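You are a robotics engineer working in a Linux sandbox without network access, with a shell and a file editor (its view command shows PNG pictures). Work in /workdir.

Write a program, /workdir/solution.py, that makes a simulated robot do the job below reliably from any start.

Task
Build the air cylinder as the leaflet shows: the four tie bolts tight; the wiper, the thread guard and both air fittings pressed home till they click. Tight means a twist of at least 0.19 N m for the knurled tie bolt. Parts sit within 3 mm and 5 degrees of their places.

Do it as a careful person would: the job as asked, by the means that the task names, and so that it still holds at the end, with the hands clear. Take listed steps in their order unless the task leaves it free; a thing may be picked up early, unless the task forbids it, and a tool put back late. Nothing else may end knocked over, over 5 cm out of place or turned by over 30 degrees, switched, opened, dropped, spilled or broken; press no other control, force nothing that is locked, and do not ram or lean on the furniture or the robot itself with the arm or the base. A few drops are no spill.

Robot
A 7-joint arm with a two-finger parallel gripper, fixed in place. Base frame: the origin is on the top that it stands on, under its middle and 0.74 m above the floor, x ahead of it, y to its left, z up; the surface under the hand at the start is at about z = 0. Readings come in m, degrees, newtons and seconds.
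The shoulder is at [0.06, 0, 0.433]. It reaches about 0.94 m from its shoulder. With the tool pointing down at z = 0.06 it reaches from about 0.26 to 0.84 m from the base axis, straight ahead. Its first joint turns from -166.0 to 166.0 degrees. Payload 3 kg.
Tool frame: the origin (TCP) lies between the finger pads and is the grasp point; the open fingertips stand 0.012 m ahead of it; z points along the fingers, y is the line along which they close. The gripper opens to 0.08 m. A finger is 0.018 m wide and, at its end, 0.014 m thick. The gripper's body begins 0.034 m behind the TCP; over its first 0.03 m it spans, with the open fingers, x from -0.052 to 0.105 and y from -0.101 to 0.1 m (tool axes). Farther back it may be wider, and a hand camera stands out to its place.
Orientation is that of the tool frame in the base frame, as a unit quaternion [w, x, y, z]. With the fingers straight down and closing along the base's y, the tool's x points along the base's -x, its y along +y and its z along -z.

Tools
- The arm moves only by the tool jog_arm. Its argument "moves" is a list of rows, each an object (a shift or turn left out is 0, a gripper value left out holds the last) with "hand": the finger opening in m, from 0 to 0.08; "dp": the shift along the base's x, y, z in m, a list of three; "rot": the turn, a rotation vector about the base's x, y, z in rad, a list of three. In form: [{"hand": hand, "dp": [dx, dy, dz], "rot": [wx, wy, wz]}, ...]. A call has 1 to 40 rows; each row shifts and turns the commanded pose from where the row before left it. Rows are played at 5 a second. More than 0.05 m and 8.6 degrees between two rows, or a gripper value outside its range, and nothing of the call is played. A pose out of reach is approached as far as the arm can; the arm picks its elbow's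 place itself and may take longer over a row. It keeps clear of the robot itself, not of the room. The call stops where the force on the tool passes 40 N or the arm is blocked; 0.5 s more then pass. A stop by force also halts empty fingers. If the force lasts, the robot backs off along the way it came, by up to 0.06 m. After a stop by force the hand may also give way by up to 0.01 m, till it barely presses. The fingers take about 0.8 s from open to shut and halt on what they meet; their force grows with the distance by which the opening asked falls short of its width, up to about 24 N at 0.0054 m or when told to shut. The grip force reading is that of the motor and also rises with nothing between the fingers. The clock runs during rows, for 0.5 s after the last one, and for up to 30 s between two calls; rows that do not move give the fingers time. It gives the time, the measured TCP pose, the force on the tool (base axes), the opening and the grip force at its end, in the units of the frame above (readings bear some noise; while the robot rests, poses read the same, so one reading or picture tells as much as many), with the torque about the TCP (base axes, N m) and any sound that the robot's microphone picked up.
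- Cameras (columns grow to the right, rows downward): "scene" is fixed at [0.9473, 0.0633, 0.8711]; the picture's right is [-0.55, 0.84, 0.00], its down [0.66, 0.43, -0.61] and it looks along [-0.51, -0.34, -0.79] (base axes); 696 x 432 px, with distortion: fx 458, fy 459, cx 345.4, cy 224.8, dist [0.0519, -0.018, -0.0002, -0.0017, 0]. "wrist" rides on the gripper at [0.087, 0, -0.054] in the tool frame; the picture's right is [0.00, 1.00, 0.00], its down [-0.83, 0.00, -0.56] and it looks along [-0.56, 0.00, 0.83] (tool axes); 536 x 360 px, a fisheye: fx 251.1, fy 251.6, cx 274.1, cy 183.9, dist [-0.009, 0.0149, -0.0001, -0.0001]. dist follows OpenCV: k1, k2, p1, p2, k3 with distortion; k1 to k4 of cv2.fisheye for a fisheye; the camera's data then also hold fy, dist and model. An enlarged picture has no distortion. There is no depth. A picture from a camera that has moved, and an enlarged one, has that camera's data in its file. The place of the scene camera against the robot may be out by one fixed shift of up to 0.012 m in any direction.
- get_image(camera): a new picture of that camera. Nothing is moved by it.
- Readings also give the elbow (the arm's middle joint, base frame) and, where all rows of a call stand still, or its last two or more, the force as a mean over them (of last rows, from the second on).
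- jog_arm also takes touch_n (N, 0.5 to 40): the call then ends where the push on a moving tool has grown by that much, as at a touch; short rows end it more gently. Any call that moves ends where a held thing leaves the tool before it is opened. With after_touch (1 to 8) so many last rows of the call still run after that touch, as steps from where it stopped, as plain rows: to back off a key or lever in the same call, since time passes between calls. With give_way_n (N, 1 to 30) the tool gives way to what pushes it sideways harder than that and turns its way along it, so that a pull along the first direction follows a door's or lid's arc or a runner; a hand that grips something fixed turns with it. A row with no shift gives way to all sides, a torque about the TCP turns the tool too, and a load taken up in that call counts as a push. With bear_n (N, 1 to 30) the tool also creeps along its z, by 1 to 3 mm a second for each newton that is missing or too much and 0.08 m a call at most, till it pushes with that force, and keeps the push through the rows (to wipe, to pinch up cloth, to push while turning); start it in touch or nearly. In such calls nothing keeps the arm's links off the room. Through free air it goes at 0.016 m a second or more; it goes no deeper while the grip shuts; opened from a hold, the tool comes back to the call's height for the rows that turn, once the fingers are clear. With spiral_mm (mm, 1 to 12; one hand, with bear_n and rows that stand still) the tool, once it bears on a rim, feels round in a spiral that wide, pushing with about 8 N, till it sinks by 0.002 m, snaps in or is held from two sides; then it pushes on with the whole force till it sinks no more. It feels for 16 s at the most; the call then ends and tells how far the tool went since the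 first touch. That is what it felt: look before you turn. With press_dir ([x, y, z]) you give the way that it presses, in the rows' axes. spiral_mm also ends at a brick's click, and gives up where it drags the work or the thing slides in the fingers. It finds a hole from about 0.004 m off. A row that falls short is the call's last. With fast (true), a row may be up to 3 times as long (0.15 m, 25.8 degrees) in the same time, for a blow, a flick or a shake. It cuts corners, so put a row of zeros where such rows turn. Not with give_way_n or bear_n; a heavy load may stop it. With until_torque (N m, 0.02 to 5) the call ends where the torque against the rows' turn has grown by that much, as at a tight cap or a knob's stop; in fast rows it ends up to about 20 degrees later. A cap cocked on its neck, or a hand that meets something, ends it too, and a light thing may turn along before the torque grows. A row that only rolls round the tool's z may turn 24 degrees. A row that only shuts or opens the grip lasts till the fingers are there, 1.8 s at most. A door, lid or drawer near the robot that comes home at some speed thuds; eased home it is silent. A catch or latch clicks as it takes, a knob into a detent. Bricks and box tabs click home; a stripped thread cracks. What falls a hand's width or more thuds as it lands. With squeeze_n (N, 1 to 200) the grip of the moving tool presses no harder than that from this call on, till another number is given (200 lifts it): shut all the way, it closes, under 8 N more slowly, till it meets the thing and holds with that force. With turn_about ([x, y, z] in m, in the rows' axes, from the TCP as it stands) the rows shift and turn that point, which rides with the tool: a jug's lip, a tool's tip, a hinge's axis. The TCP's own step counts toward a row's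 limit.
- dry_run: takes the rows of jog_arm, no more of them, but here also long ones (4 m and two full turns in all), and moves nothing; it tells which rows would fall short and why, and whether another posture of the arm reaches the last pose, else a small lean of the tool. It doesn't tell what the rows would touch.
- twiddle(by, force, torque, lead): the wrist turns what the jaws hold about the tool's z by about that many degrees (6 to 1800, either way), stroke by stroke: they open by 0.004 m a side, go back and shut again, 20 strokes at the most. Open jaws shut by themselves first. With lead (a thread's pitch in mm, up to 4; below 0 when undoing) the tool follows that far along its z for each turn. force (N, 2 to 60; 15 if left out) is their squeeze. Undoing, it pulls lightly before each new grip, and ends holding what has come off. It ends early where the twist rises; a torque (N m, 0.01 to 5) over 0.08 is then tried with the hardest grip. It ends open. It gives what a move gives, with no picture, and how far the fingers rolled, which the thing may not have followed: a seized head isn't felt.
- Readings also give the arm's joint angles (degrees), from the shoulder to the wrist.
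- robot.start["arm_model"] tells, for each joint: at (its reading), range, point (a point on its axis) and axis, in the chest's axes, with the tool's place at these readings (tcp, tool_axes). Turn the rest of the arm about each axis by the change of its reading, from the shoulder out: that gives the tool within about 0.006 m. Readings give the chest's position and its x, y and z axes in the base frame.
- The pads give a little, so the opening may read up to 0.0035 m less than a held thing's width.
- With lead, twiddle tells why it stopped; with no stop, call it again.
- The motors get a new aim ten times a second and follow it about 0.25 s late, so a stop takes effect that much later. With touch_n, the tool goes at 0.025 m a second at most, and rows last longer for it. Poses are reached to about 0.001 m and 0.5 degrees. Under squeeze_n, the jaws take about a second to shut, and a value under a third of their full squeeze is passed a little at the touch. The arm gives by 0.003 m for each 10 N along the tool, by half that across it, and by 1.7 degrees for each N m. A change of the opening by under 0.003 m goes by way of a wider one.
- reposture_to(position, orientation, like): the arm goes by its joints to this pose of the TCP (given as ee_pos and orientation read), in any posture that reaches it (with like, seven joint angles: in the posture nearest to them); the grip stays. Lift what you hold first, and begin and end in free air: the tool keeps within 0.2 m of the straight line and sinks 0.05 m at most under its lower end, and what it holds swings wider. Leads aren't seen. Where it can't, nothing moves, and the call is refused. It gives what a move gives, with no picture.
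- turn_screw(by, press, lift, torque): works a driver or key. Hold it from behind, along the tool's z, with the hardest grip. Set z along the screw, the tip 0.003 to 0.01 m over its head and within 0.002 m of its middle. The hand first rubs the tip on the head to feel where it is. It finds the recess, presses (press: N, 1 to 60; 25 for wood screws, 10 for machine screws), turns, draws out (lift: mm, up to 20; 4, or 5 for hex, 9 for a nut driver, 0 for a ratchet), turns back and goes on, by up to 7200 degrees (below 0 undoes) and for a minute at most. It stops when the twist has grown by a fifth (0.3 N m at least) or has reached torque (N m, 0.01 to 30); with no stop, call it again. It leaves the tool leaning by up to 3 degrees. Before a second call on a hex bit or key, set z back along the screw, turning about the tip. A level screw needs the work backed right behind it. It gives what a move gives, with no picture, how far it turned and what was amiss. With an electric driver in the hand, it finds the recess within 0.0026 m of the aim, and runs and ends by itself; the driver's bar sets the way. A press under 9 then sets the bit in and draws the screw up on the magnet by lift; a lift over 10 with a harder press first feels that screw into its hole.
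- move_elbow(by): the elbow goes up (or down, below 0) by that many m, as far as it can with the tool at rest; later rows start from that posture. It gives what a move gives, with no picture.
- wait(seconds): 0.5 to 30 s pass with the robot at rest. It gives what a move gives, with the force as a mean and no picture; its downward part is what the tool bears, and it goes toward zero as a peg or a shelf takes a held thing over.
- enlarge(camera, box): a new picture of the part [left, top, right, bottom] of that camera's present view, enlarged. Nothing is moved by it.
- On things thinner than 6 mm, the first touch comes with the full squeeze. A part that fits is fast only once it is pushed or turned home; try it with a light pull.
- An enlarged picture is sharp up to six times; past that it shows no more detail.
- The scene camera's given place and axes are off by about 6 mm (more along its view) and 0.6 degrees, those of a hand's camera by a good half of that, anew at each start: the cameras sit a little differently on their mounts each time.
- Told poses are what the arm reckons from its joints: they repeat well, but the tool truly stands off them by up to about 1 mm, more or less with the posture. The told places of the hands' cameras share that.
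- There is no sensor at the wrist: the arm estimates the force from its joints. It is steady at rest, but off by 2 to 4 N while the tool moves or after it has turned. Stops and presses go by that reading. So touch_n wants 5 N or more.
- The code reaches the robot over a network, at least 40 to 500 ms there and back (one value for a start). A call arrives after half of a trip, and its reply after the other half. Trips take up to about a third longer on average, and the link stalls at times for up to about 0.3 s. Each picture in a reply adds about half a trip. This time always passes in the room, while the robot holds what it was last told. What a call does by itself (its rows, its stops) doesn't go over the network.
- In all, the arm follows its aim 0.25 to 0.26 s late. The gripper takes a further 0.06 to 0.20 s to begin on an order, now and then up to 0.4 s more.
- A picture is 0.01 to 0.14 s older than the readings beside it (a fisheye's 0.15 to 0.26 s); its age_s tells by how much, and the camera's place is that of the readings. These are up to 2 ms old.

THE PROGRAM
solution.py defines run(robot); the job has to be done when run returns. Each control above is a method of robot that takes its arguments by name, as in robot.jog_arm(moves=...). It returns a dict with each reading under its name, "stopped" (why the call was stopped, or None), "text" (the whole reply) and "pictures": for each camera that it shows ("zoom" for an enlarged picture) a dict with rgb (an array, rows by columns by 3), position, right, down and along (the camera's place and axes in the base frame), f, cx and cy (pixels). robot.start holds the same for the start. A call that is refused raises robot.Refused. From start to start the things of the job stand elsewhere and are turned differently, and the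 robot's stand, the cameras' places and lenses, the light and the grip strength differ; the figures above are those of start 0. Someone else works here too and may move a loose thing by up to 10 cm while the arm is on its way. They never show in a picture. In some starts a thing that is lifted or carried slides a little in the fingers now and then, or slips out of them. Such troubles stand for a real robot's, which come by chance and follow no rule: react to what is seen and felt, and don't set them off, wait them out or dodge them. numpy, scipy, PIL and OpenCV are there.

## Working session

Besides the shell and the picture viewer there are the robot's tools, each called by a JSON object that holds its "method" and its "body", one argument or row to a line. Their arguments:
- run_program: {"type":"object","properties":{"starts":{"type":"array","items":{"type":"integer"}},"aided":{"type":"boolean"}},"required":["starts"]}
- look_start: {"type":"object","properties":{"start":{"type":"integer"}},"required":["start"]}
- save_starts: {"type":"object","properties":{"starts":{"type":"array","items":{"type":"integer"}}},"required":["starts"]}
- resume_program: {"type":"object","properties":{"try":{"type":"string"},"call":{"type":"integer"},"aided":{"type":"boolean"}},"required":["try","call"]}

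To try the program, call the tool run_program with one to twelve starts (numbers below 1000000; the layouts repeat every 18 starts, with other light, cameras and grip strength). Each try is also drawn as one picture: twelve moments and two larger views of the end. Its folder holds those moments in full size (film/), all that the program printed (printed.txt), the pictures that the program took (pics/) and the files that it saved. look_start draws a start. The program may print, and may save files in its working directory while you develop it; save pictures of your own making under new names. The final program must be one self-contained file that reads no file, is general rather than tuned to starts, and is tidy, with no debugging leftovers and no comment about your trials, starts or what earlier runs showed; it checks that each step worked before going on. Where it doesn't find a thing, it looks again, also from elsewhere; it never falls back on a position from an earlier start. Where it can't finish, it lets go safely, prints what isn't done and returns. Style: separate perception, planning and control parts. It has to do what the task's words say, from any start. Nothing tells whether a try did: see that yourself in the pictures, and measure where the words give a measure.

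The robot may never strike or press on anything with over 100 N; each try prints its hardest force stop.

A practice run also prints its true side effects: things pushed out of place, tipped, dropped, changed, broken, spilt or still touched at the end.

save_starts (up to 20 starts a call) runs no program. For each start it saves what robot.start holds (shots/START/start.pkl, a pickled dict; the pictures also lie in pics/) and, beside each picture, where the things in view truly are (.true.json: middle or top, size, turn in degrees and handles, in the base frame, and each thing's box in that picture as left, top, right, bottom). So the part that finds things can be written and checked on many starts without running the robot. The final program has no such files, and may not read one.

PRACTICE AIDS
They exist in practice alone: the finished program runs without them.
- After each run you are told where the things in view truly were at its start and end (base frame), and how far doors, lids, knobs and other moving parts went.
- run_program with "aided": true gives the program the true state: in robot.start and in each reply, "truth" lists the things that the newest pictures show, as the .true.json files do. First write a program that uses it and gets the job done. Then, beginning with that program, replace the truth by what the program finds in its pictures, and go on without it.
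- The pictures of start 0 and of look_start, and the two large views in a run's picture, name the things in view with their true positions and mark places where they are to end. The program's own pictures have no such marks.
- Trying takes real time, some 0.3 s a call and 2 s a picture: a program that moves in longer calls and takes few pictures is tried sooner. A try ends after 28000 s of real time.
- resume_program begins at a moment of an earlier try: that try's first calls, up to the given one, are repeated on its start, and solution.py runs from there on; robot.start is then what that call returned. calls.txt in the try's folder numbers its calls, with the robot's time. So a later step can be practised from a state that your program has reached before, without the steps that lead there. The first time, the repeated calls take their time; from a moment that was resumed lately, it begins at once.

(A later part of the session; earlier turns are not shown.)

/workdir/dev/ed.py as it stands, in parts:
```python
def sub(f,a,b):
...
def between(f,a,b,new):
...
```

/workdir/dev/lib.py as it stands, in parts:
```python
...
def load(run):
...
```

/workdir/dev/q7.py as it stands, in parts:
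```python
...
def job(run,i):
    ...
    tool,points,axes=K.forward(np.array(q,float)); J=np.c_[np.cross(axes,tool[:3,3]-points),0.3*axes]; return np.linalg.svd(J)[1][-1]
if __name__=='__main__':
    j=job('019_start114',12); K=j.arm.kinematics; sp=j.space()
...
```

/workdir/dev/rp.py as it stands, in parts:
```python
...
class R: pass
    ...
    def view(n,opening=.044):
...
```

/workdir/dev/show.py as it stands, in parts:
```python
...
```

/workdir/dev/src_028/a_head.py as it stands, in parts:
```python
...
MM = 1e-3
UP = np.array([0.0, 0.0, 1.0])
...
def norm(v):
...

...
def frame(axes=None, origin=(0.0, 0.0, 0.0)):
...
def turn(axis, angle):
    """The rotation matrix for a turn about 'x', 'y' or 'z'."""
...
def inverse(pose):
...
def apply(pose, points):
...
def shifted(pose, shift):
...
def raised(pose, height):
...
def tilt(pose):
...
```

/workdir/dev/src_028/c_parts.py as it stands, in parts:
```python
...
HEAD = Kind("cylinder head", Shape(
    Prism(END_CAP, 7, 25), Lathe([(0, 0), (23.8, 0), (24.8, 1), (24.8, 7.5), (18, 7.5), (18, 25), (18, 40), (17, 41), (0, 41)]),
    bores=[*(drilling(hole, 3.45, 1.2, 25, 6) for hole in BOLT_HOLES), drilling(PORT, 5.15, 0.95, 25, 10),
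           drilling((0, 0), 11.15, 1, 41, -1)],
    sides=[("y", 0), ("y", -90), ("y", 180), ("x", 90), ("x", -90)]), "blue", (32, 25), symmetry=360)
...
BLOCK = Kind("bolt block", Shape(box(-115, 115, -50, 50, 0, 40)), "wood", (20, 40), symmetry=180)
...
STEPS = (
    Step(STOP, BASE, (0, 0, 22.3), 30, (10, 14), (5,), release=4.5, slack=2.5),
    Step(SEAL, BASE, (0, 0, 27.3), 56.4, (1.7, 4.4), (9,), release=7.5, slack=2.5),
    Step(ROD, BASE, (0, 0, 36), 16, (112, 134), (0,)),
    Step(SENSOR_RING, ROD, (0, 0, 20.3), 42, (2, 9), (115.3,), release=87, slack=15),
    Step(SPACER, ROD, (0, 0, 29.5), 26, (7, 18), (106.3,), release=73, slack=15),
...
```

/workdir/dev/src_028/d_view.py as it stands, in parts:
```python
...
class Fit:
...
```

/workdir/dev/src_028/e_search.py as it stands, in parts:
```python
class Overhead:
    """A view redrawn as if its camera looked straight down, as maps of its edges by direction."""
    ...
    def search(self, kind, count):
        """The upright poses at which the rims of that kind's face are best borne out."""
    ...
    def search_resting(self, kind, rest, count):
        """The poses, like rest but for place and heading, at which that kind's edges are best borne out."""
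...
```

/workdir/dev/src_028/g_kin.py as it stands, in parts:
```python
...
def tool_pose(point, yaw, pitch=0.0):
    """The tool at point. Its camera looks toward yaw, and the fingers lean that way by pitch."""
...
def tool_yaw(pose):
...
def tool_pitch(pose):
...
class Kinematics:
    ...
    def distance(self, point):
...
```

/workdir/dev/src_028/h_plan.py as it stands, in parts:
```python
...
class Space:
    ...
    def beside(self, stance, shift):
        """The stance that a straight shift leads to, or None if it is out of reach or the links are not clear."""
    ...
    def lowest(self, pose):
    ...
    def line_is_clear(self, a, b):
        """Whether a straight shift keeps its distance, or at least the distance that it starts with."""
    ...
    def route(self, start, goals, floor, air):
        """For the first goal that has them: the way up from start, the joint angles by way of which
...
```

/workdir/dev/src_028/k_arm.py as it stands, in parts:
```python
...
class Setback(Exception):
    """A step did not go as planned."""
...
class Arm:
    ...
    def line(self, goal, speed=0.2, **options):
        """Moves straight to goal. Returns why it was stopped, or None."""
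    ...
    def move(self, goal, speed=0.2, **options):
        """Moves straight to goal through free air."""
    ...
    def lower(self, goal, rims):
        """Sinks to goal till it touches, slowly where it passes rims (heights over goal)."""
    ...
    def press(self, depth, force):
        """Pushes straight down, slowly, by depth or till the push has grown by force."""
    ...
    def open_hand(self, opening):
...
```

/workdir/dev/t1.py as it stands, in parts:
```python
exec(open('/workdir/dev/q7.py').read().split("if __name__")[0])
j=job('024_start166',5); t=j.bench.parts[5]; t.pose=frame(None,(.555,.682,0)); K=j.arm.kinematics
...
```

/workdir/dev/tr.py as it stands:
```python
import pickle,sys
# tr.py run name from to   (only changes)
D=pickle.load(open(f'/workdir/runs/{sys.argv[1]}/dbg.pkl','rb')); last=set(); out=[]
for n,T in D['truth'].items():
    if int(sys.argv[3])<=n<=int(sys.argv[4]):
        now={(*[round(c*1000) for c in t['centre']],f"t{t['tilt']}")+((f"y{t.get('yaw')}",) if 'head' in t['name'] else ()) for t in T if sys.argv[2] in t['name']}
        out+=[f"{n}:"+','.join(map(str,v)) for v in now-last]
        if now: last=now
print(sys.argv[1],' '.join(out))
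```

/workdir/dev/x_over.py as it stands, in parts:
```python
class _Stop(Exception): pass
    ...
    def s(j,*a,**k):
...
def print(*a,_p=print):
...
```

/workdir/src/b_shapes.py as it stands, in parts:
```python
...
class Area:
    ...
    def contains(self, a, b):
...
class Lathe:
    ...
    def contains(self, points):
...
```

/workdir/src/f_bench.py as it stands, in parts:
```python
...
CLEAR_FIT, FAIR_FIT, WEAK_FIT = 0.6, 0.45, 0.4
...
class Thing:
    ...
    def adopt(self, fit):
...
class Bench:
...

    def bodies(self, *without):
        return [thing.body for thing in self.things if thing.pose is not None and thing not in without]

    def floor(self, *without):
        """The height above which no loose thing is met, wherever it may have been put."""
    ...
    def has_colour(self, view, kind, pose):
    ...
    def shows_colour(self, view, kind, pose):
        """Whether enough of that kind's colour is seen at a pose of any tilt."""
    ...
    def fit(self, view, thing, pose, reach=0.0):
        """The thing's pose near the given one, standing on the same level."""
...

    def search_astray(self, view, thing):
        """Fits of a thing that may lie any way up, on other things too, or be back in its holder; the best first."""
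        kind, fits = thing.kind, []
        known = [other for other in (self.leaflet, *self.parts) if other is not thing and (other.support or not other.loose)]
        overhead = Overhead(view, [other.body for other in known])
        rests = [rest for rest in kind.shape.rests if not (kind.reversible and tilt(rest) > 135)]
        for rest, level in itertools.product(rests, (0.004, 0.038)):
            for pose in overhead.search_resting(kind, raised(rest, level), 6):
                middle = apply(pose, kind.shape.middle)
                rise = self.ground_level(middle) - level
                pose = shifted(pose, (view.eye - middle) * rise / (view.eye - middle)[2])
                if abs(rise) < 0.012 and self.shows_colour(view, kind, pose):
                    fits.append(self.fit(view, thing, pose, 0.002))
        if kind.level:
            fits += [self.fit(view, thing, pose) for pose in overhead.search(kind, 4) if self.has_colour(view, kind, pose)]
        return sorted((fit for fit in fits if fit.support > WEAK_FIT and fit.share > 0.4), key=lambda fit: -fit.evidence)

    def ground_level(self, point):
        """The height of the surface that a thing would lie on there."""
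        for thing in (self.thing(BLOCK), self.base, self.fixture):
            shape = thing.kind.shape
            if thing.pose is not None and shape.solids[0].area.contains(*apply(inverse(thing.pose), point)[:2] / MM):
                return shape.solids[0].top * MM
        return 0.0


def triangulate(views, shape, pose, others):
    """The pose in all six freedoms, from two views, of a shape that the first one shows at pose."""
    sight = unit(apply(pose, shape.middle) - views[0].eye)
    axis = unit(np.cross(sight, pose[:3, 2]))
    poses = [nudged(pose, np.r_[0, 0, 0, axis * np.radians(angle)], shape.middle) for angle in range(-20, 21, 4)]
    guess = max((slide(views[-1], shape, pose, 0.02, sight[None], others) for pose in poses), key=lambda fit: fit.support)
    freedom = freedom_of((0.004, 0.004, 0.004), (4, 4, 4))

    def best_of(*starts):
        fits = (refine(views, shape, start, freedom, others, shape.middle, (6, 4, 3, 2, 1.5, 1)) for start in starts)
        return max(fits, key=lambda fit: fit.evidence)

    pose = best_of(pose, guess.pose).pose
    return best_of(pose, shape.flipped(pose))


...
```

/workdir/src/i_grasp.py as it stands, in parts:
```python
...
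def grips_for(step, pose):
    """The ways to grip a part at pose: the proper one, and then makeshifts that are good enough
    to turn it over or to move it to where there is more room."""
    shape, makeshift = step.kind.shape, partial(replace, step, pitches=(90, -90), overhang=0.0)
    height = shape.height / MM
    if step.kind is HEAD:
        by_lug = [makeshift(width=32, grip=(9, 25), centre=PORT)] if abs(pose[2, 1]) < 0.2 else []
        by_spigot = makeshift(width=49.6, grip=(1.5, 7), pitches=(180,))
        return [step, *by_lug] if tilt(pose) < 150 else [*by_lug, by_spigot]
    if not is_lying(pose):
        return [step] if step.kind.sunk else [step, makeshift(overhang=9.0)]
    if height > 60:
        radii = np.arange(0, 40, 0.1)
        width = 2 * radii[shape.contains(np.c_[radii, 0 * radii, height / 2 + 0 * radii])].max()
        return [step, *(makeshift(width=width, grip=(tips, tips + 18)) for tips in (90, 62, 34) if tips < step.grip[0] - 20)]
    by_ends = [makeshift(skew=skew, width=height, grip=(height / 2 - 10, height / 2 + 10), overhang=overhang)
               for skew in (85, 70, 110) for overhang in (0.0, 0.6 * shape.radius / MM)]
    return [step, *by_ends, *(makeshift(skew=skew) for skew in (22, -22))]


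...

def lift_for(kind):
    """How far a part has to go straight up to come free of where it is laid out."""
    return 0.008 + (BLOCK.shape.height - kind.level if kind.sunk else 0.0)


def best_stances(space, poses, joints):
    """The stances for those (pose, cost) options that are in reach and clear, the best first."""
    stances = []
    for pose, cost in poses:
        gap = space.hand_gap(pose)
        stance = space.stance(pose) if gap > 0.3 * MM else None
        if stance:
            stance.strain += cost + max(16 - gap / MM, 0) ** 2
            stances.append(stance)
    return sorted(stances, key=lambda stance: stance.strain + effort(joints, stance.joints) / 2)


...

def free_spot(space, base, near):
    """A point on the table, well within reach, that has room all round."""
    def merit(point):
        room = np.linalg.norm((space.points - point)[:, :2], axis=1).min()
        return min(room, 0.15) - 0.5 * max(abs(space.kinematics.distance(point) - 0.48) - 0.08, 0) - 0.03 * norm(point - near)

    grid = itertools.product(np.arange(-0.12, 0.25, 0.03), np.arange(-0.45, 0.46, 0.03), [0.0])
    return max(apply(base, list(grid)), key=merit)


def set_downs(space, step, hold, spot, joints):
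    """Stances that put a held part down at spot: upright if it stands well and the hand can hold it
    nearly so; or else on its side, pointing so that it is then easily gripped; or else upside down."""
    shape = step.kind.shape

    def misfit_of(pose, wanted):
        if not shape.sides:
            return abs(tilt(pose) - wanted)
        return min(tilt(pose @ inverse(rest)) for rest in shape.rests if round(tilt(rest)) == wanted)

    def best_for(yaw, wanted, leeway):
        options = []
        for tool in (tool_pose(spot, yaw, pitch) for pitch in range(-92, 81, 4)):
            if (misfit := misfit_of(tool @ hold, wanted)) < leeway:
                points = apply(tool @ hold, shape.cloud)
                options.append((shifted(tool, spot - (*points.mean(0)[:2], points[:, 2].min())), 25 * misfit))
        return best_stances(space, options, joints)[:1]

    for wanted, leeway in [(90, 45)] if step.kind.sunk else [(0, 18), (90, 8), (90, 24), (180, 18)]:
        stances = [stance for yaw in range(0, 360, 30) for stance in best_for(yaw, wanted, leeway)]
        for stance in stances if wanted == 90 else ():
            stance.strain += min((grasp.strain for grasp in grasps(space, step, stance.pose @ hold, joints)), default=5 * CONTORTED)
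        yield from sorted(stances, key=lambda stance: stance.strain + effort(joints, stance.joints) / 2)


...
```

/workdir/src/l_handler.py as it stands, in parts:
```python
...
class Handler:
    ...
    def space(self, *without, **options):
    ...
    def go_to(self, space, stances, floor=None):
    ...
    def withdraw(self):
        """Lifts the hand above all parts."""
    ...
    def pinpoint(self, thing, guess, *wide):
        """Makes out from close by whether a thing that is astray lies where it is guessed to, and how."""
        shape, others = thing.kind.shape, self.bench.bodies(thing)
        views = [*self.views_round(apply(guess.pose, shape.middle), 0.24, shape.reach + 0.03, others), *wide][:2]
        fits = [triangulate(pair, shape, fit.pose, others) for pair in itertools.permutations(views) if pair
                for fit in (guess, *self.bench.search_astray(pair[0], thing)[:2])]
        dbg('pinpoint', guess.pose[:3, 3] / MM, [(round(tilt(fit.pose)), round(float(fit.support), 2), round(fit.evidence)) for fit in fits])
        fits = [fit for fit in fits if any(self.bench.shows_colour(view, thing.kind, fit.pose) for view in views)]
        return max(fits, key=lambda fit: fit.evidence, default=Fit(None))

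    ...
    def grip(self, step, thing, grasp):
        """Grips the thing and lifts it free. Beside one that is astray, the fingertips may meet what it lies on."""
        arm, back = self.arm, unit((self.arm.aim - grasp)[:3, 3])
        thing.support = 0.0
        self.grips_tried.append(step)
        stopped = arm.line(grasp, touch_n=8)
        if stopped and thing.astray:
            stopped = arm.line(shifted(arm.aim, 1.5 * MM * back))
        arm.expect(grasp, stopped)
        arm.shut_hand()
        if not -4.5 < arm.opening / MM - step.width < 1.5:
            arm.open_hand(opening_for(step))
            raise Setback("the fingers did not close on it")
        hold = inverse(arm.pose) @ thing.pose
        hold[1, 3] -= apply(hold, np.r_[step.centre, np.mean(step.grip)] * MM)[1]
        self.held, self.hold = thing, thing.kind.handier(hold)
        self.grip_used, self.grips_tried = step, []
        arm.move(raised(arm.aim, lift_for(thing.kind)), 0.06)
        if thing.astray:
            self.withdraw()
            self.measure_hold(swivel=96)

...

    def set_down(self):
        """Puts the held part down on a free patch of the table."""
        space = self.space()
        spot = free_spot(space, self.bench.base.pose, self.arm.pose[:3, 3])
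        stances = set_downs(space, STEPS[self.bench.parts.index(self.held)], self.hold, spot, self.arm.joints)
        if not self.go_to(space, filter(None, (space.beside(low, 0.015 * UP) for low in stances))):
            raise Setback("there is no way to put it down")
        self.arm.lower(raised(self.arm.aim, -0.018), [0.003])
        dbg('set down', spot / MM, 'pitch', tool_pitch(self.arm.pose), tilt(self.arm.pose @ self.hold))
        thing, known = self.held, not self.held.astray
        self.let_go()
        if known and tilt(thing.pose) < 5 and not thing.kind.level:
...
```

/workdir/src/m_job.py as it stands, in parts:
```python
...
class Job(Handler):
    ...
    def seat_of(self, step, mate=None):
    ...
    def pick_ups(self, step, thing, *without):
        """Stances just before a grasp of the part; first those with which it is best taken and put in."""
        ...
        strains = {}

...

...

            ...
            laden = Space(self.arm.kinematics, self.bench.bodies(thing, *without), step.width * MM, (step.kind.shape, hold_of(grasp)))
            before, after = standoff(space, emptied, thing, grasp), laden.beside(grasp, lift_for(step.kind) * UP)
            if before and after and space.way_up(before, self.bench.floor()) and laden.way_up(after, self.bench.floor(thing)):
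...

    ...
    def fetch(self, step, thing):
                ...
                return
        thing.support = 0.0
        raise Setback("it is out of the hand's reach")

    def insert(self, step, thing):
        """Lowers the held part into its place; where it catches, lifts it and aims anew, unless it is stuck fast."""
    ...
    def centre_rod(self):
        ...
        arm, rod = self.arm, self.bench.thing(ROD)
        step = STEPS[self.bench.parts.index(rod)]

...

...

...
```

```bash
cd /workdir && python3 dev/show.py 4 .6 030_start224:251,256 030_start221:254,330 030_start214:541,544 030_start213:203,224
```

```text
(no output)
```

View /workdir/pics/a.png

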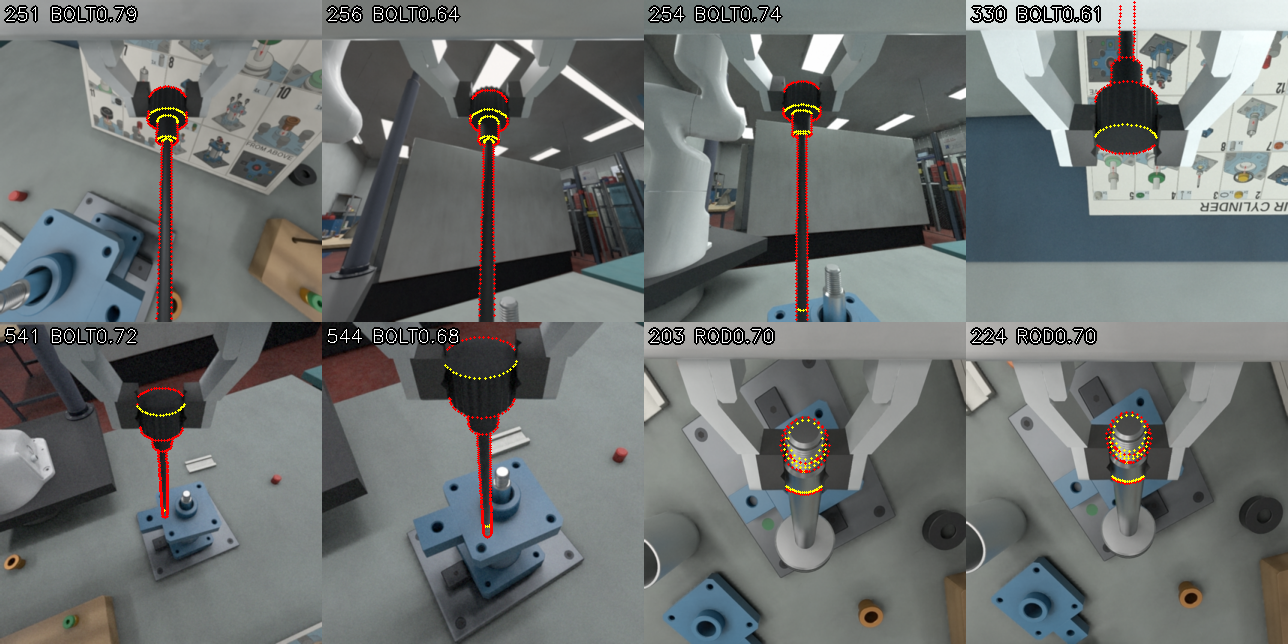

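```bash
cd /workdir && python3 dev/tr.py 030_start221 wiper 470 680; python3 dev/tr.py 030_start225 bolt 392 420;  python3 dev/tr.py 030_start222 bolt 390 420; python3 dev/tr.py 030_start223 'yellow air' 565 600; python3 dev/show.py 4 .6 030_start217:81,92,106 030_start221:490 030_start225:409,413 030_start213:244 030_start223:585
```

```text
030_start221 470:310,-534,95,t0 471:431,-34,218,t0 472:431,-34,208,t0 473:431,-35,218,t0 474:416,-97,218,t0 475:67,112,9,t0
030_start225 392:464,-263,275,t1 392:464,-196,103,t0 392:396,-264,103,t0 392:396,-196,103,t0 393:421,-277,275,t1 394:523,-283,13,t90 406:523,-283,13,t90
030_start222 390:502,-226,77,t2 390:496,-164,77,t2 390:294,215,265,t2 390:364,146,103,t0 391:573,163,52,t126
030_start223 
```

View /workdir/pics/a.png

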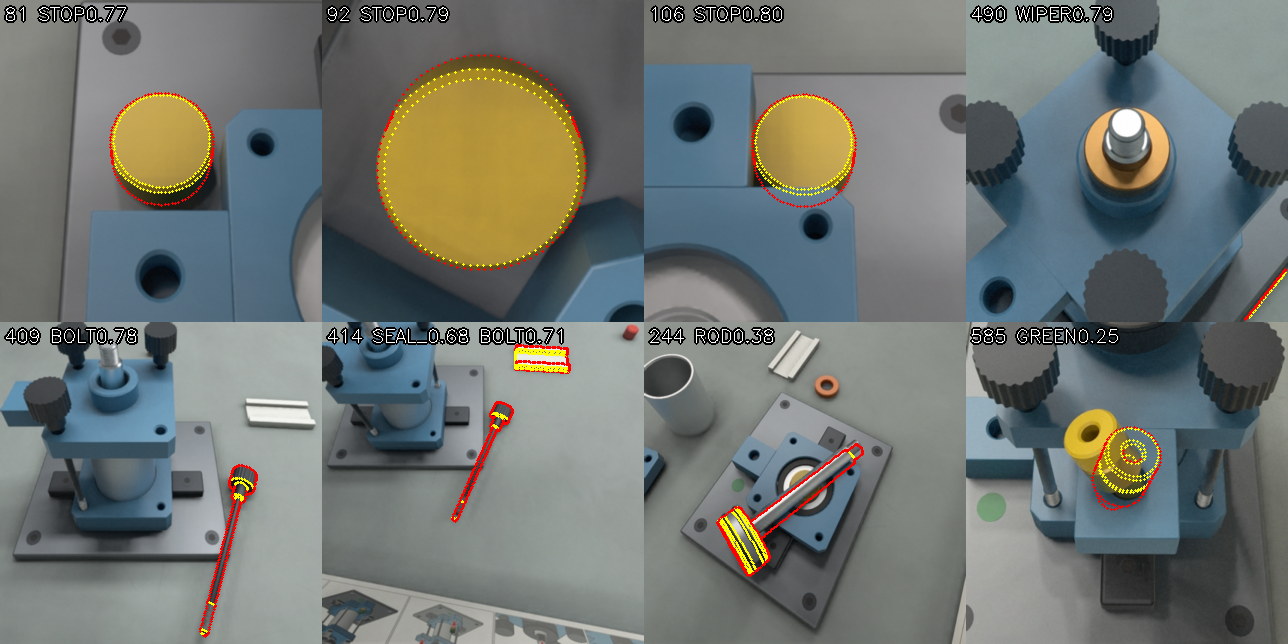

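```bash
cd /workdir && python3 dev/sum2.py 030_start220 0 | cut -c250-;  python3 dev/sum2.py 030_start219 0 6 | cut -c250-; python3 dev/sum2.py 030_start222 6 | cut -c250-;  python3 dev/sum2.py 030_start225 12 | cut -c250-; python3 dev/tr.py 030_start219 'cylinder barrel' 550 660;  python3 dev/tr.py 030_start222 'cylinder barrel' 180 330; python3 dev/tr.py 030_start226 bolt 410 420
python3 - <<'EOF'
import glob,re,collections,numpy as np
M=collections.defaultdict(list)
for f in sorted(glob.glob('/workdir/runs/02[4-9]*/log.txt')+glob.glob('/workdir/runs/03*/log.txt')):
    txt=open(f).read().replace('===== bush proper','')
    for part in txt.split('=====')[1:]:
        L=part.split('\n'); i=int(L[0].split()[-1])
        for l in L:
            x=l.split()
            if x and x[0]=='mate': M[8 if 8<=i<12 else i].append((round(float(x[1]),2),round(float(x[2]),2)))
for i in M: print(i,len(M[i]),sorted(M[i])[:5])
EOF
```

```text
:0.86/52 setdown128/88 <it needs a new grip> c.74 P139(90,0.78,156) look146:0.70/p-38 hold152:0.86/52 setdown155/88 <it needs a new grip> c.77 P166(90,0.81,173) look173:0.79/p25 hold179:0.84/-66 setdown183/14 <it needs a new grip> c.80 P194(180,0.82,163) look201:0.82/p-0 hold207:0.81/0 hold210:0.78/0 d5 seat215:0.86/0.1
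15(90,0.66,105) look121:0.67/p-0 hold127:0.68/-172 setdown130/91 <it, or a part in its way> c.75 P141(90,0.75,146) look149:0.81/p32 hold155:0.76/-60 DROP O 65 slip seat164:0.69/7.6 seat167:0.28/-4.7 seat170:0.32/-3.6 P176(25,0.46,35) c.85 P188(180,0.78,147) look195:0.77/p0 hold201:0.80/1 hold204:0.74/1 d5 seat209:0.78/0.3
42,43) c.56 P629(89,0.44,47) c.49 P639(90,0.41,43) c.72 P649(90,0.65,243) look656:0.69/p18 hold662:0.67/-68 hold666:0.65/-68 d1 seat671:0.59/0.7
d252:0.73/-80 slip c.59 P272(91,0.32,-15) c.73 P282(67,0.3,-21) c.65 P290(86,0.28,-35) c.59 P299(91,0.38,24) c.65 P309(90,0.61,177) look316:0.66/p18 hold322:0.72/-72 hold326:0.71/-72 d1 seat331:0.52/-2.0
d577:0.84/132 setdown581/104 <it needs a new grip> c.68 P595(79,0.54,88) c.68 P615(79,0.59,108) c.66 P625(79,0.58,105) look635:0.64/p-43 hold641:0.74/37 hold644:0.70/37 d-0 seat649:0.75/-0.0
030_start219 550:461,554,53,t0 551:462,555,260,t0 552:330,330,260,t0 553:330,330,245,t0 554:330,329,260,t0 555:368,395,260,t0 556:519,534,29,t90 659:519,533,28,t90 660:519,533,36,t90
030_start222 180:469,136,45,t0 185:469,135,52,t0 186:469,136,299,t0 187:537,150,28,t90 250:537,151,36,t90 251:537,151,234,t90 253:537,150,285,t90 254:90,540,300,t176 255:360,627,29,t90 319:360,627,28,t90 320:360,627,37,t90 321:360,627,233,t90 322:360,628,233,t90 323:360,627,283,t90 324:330,180,299,t180 325:330,179,243,t180 328:330,179,239,t180 329:330,180,77,t180
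030_start226 410:502,-13,103,t0 410:502,83,103,t0 410:454,35,235,t2 410:320,-246,77,t2 411:453,35,278,t2 412:427,-25,278,t2 413:445,-12,81,t11
0 45 [(0.68, 0.71), (0.69, 0.88), (0.7, 0.73), (0.7, 0.83), (0.71, 0.7)]
1 44 [(0.68, 0.8), (0.69, 0.81), (0.71, 0.81), (0.71, 0.88), (0.71, 0.89)]
2 49 [(0.52, 0.46), (0.53, 0.44), (0.54, 0.45), (0.55, 0.45), (0.7, 0.74)]
3 49 [(0.57, 0.94), (0.66, 1.0), (0.7, 1.0), (0.71, 0.96), (0.71, 0.97)]
4 95 [(0.17, 0.91), (0.19, 0.91), (0.21, 0.9), (0.22, 0.9), (0.24, 0.9)]
5 48 [(0.64, 0.92), (0.64, 0.93), (0.65, 0.87), (0.66, 0.87), (0.68, 0.87)]
6 46 [(0.46, 0.56), (0.6, 0.69), (0.68, 0.51), (0.69, 0.57), (0.7, 0.57)]
7 41 [(0.0, 0.0), (0.0, 0.0), (0.0, 0.0), (0.0, 0.0), (0.0, 0.0)]
8 156 [(0.0, 0.0), (0.0, 0.0), (0.07, 0.82), (0.08, 0.57), (0.16, 0.95)]
12 449 [(0.59, 0.74), (0.61, 0.64), (0.61, 0.74), (0.61, 0.74), (0.61, 0.75)]
13 35 [(0.68, 0.54), (0.68, 0.55), (0.68, 0.55), (0.69, 0.54), (0.69, 0.55)]
14 33 [(0.63, 0.43), (0.64, 0.4), (0.65, 0.43), (0.66, 0.42), (0.69, 0.39)]
15 40 [(0.76, 0.37), (0.77, 0.37), (0.77, 0.37), (0.77, 0.37), (0.77, 0.37)]
16 33 [(0.53, 0.02), (0.63, 0.28), (0.64, 0.29), (0.66, 0.29), (0.66, 0.3)]
```

```bash
cd /workdir && cat > dev/e1.py <<'EOF'
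from ed import *
# perception
between('f_bench.py','    def search_astray(self','def triangulate(','''    def search_astray(self, view, thing):
        """Fits of a thing that may lie any way up, on other things too, or be back in its holder; the best first."""
        kind, head, fits = thing.kind, self.thing(HEAD), []
        known = [other for other in (self.leaflet, *self.parts) if other is not thing and (other.support or not other.loose)]
        overhead = Overhead(view, [other.body for other in known])
        layers = [(overhead, 0.004), (overhead, 0.038)] + ([] if head.loose else [(Overhead(view), head.pose[2, 3] + 0.026)])
        rests = [rest for rest in kind.shape.rests if not (kind.reversible and tilt(rest) > 135)]
        for rest, (layer, level) in itertools.product(rests, layers):
            for pose in layer.search_resting(kind, raised(rest, level), 6):
                middle = apply(pose, kind.shape.middle)
                rise = self.ground_level(middle) - level
                pose = shifted(pose, (view.eye - middle) * rise / (view.eye - middle)[2])
                if abs(rise) < 0.012 and self.shows_colour(view, kind, pose):
                    fits.append(self.fit(view, thing, pose, 0.002))
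        if kind.level:
            fits += [self.fit(view, thing, pose) for pose in overhead.search(kind, 4) if self.has_colour(view, kind, pose)]
        return sorted((fit for fit in fits if fit.support > WEAK_FIT and fit.share > 0.4), key=lambda fit: -fit.evidence)

    def ground_level(self, point):
        """The height of the surface that a thing would lie on there; one that is far above it does not count."""
        head = self.thing(HEAD)
        for thing in ([] if head.loose else [head]) + [self.thing(BLOCK), self.base, self.fixture]:
            if thing.pose is not None:
                slab, (x, y, z) = thing.kind.shape.solids[0], apply(inverse(thing.pose), point) / MM
                if slab.area.contains(x, y) and z > slab.bottom - 20:
                    return thing.pose[2, 3] + slab.top * MM
        return 0.0

    def lift_for(self, thing):
        """The shift that takes a part off the ground, or out of the hole in which it stands."""
        if not thing.kind.sunk or tilt(thing.pose) > 15:
            return 0.008 * UP
        rim = max(self.ground_level(apply(thing.pose, thing.kind.shape.height * UP)), BLOCK.shape.height)
        return (0.008 + max(rim - thing.pose[2, 3], 0)) * (thing.pose[:3, 2] if thing.astray else UP)


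''')
sub('f_bench.py','''    def bodies(self, *without):''','''    def step_of(self, part):
        return STEPS[self.parts.index(part)]

    def bodies(self, *without):''')
between('i_grasp.py','def lift_for(kind):','def best_stances','')
sub('i_grasp.py','''        return [step, *(makeshift(width=width, grip=(tips, tips + 18)) for tips in (90, 62, 34) if tips < step.grip[0] - 20)]''',
'''        return [step, *(makeshift(width=width, grip=(tips, tips + 18), overhang=overhang)
                        for overhang in (0.0, 4.0) for tips in (90, 62, 34) if tips < step.grip[0] - 20)]''')
between('i_grasp.py','def free_spot(','def set_downs(','''def roominess(space, point):
    """How well a part at point can be got at: by the room all round it, and by how well it is within reach."""
    room = np.linalg.norm((space.points - point)[space.points[:, 2] >= point[2], :2], axis=1).min()
    return min(room, 0.15) - 0.5 * max(abs(space.kinematics.distance(point) - 0.48) - 0.08, 0)


def free_spot(space, base, near):
    grid = itertools.product(np.arange(-0.12, 0.25, 0.03), np.arange(-0.45, 0.46, 0.03), [0.0])
    return max(apply(base, list(grid)), key=lambda point: roominess(space, point) - 0.03 * norm(point - near))


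def shoves(space, thing, joints, hover):
    """For a low thing that cannot be gripped where it lies: the level shift that takes it to more room, and
    the stances from which the shut fingers sink by hover to behind it, or else onto it, to shift it so."""
    points = apply(thing.pose, thing.kind.shape.cloud)
    low, high = points[:, 2].min(), points[:, 2].max()
    foot = np.r_[points[points[:, 2] > high - 2 * MM, :2].mean(0), low + 0.004]
    way = max((turn("z", yaw)[:, 0] for yaw in range(0, 360, 15)),
              key=lambda way: sum(roominess(space, foot + length * way) for length in (0.02, 0.05)))
    behind = foot + way * (((points - foot) @ way)[np.abs((points - foot) @ np.cross(way, UP)) < 0.018].min() - 0.019)
    tips = [(behind - 2 * MM * UP, 0), (np.r_[behind[:2], high - 0.005], 30), (np.r_[foot[:2] + 0.004 * way[:2], high], 200)]
    options = [(tool_pose(tip, yaw, pitch) @ frame(None, (-0.009 * np.sign(pitch), 0, -0.012)), cost + abs(pitch))
               for (tip, cost), yaw, pitch in itertools.product(tips, range(0, 360, 15), (0, 25, -25, -45)) if tip[2] > low + MM]
    stances = [stance for stance in best_stances(space, options, joints) if high - low < 0.06
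               and (end := space.beside(stance, 0.05 * way)) and space.line_is_clear(stance, end)]
    return 0.05 * way, [top for stance in stances if (top := space.beside(stance, hover * UP)) and space.line_is_clear(stance, top)]


''')
# control
sub('l_handler.py','''        fits = [fit for fit in fits if any(self.bench.shows_colour(view, thing.kind, fit.pose) for view in views)]''',
'''        fits = [fit for fit in fits if fit.share > 0.25 and any(self.bench.shows_colour(view, thing.kind, fit.pose) for view in views)]''')
sub('l_handler.py','arm.move(raised(arm.aim, lift_for(thing.kind)), 0.06)','arm.move(shifted(arm.aim, self.bench.lift_for(thing)), 0.06)')
sub('l_handler.py','STEPS[self.bench.parts.index(self.held)]','self.bench.step_of(self.held)')
sub('l_handler.py','''    def set_down(self):''','''    def shove(self, thing):
        """Pushes or drags a thing to where there is more room. Tells whether there was a way to."""
        arm, hover = self.arm, 0.03
        self.withdraw()
        arm.open_hand(0.0)
        shift, stances = shoves(self.space(thing), thing, arm.joints, hover)
        if not self.go_to(self.space(), stances):
            return False
        thing.pose, thing.support, thing.astray = shifted(thing.pose, shift), 0.0, True
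        goal = raised(arm.aim, -hover)
        on_top = self.space().lowest(goal) > apply(thing.pose, thing.kind.shape.cloud)[:, 2].max() - 2 * MM
        arm.lower(goal, [0.0])
        if on_top:
            arm.press(0.005, 6)
            arm.line(raised(arm.aim, -MM))
        arm.line(shifted(arm.aim, shift), 0.015, touch_n=15)
        return True

    def set_down(self):''')
# job
sub('m_job.py','laden.beside(grasp, lift_for(step.kind) * UP)','laden.beside(grasp, self.bench.lift_for(thing))')
sub('m_job.py','STEPS[self.bench.parts.index(rod)]','self.bench.step_of(rod)')
sub('m_job.py','''        thing.support = 0.0
        raise Setback("it is out of the hand's reach")

    def insert''','''        if thing.support > CLEAR_FIT and (thing.astray or not thing.kind.level) and self.shove(thing):
            raise Setback("it first had to be pushed to where there is room")
        thing.support = 0.0
        raise Setback("it is out of the hand's reach")

    def insert''')
EOF
cd dev && python3 e1.py && cd .. && cat > dev/r2.py <<'EOF'
exec(open('/workdir/dev/q7.py').read().split("if __name__")[0])
lib.dbg=lambda *a: print('   ',*a)
def case(run,i,ns,seat=True):
    j=job(run,i); D,view=load(run); t=j.bench.parts[i]; t.support,t.astray=0,True
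    j.views_round=lambda *a,**k: [view(n) for n in ns]
    if seat: g=Fit(raised(j.seat_of(STEPS[i]),.002))
    else: g=Fit(max((f for f in D['fits'] if f[0] in ns),key=lambda f:f[3])[2])
    t0=time.time(); f=j.pinpoint(t,g); print(run,i,round(time.time()-t0,1),f.support,f.share,None if f.pose is None else (apply(f.pose,t.kind.shape.middle)/MM,tilt(f.pose)))
    if f.support<.45: return
    t.adopt(f); t0=time.time()
    for g in grips_for(STEPS[i],t.pose):
        L=[(round(tool_yaw(s.pose)),round(tool_pitch(s.pose))) for s in itertools.islice(j.pick_ups(g,t),3)]
        if L: print('  grip',g.grip,g.skew,g.overhang,L)
    j.arm.opening=0.; t1=time.time()
    sh,S=shoves(j.space(t),t,j.arm.joints,.03); print('  shove',round(t1-t0,1),round(time.time()-t1,1),sh/MM,len(S),[(round(tool_yaw(s.pose)),round(tool_pitch(s.pose)),(s.pose[:3,3]/MM).round().tolist(),round(s.strain)) for s in S[:3]])
    print('  route',j.space().route(j.arm.stance,S[:12],j.bench.floor(),.02) is not None,'lift',j.bench.lift_for(t)/MM)
def prev(run,n):
    V=list(load(run)[0]['views']); return V[V.index(n)-1],n
if __name__=='__main__':
  for run,i,n,seat in (('217',0,106,False),('221',13,490,True),('225',11,409,True),('213',2,244,True),('223',15,585,True),('214',8,530,True),('226',8,281,True),('226',10,428,True)):
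    case('030_start'+run,i,prev('030_start'+run,n),seat)
EOF
python3 dev/r2.py
```

```text
    pinpoint [269.51 511.1    9.74] [(180, 0.8, 121), (180, 0.8, 121), (0, 0.8, 121), (0, 0.79, 119)]
030_start217 0 2.0 0.8024794314289246 0.8292682926829268 (array([269.52, 510.98,  17.02]), 179.82809121303612)
  shove 4.1 3.6 [-35.36  35.36   0.  ] 48 [(90, 0, [267.0, 514.0, 66.0], 326), (-90, 0, [267.0, 514.0, 66.0], 334), (105, 0, [267.0, 514.0, 66.0], 364)]
  route True lift [0. 0. 8.]
    pinpoint [431.15 -35.15 151.8 ] [(11, 0.15, -60), (88, 0.65, 90), (10, 0.18, -74), (93, 0.42, 5), (91, 0.79, 48)]
030_start221 13 4.5 0.6537193513763605 0.6726726726726727 (array([447.27, -71.14,  56.23]), 87.85588574345016)
  shove 1.7 1.7 [ 35.36 -35.36   0.  ] 0 []
  route False lift [0. 0. 8.]
    pinpoint [ 464.87 -264.23   32.5 ] [(3, 0.2, -65), (91, 0.77, 224), (90, 0.58, 117), (4, 0.23, -54), (91, 0.78, 229), (91, 0.56, 104)]
030_start225 11 16.3 0.7802308009933887 1.0 (array([ 523.37, -283.33,   13.43]), 90.58606992477347)
  shove 1.4 3.7 [50.  0.  0.] 27 [(150, 25, [550.0, -222.0, 70.0], 226), (165, 25, [550.0, -223.0, 70.0], 227), (135, 25, [550.0, -222.0, 70.0], 229)]
  route True lift [0. 0. 8.]
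    pinpoint [329.96 380.14  38.  ] [(12, 0.25, -67), (90, 0.69, 331), (12, 0.25, -69)]
030_start213 2 12.5 0.6893328775378162 1.0 (array([329.54, 373.28,  44.  ]), 89.91956315057855)
  grip (90, 108) 0.0 4.0 [(-113, 0), (67, -10), (-113, 10)]
  grip (62, 80) 0.0 4.0 [(-113, 0), (-113, 10), (-113, -10)]
  grip (34, 52) 0.0 4.0 [(-113, 10), (-113, 18), (-113, 0)]
  shove 13.9 8.4 [-43.3 -25.    0. ] 174 [(45, 0, [346.0, 338.0, 106.0], 30), (30, 0, [346.0, 338.0, 106.0], 30), (60, 0, [346.0, 338.0, 106.0], 30)]
  route True lift [0. 0. 8.]
    pinpoint [331.21 218.79 130.8 ] [(14, 0.28, -16), (13, 0.25, -31)]
030_start223 15 2.6 0.27773666794987206 0.7768924302788844 (array([329.12, 217.81, 133.28]), 13.505642966052058)
    pinpoint [313.99 296.2   32.5 ] [(3, 0.5, 65), (74, 0.48, 34), (104, 0.51, 42), (5, 0.66, 134), (92, 0.54, 58), (93, 0.54, 45)]
030_start214 8 15.4 0.6593177983253664 0.868421052631579 (array([313.55, 294.37, 108.44]), 5.281720035752888)
  grip (132.5, 145) 0.0 0.0 [(160, 0), (150, 0), (170, 0)]
  shove 19.2 1.8 [50.  0.  0.] 0 []
  route False lift [  0.96  10.24 111.22]
    pinpoint [502.18 -11.95  32.5 ] [(3, 0.58, 93), (91, 0.49, 43), (91, 0.49, 42), (3, 0.59, 98)]
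030_start226 8 15.1 0.5916432721313946 0.85546875 (array([504.13, -11.57, 107.93]), 3.3034240141801168)
  grip (132.5, 145) 0.0 0.0 [(120, 0), (130, 0), (110, 0)]
  shove 15.8 1.7 [ 35.36 -35.36   0.  ] 0 []
  route False lift [  0.36  -6.47 112.21]
    pinpoint [453.75  35.79  32.5 ] [(16, 0.15, -92), (88, 0.39, 10), (17, 0.18, -59), (101, 0.32, -11)]
030_start226 10 15.0 0.38561722886103944 0.5221518987341772 (array([446.21, -40.36,  -6.4 ]), 88.27786016669688)
```

```bash
cd /workdir && ls && wc -l src/* && cat dev/final.sh dev/mk.sh dev/ed.py
```

```text
dev
pics
runs
shots
solution.py
src
start0
   107 src/a_head.py
   179 src/b_shapes.py
   115 src/c_parts.py
   157 src/d_view.py
   134 src/e_search.py
   274 src/f_bench.py
   105 src/g_kin.py
   173 src/h_plan.py
   157 src/i_grasp.py
   141 src/k_arm.py
   274 src/l_handler.py
   333 src/m_job.py
  2149 total
#!/bin/sh
cd /workdir && cat src/*.py | grep -v '^\s*dbg(' > solution.py && python3 -B -c "import solution" && echo final built
#!/bin/sh
cd /workdir && cat src/*.py "$@" dev/dbg.py > solution.py && python3 -B -c "import solution" && echo built
def sub(f,a,b):
    f='/workdir/src/'+f if not f.startswith('/') else f
    s=open(f).read(); assert s.count(a)==1,(f,a,s.count(a)); open(f,'w').write(s.replace(a,b))
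def between(f,a,b,new):
    f='/workdir/src/'+f if not f.startswith('/') else f
    s=open(f).read(); assert s.count(a)==1,(f,a,s.count(a)); i=s.index(a); k=s.index(b,i+1) if b else len(s); open(f,'w').write(s[:i]+new+s[k:])
```

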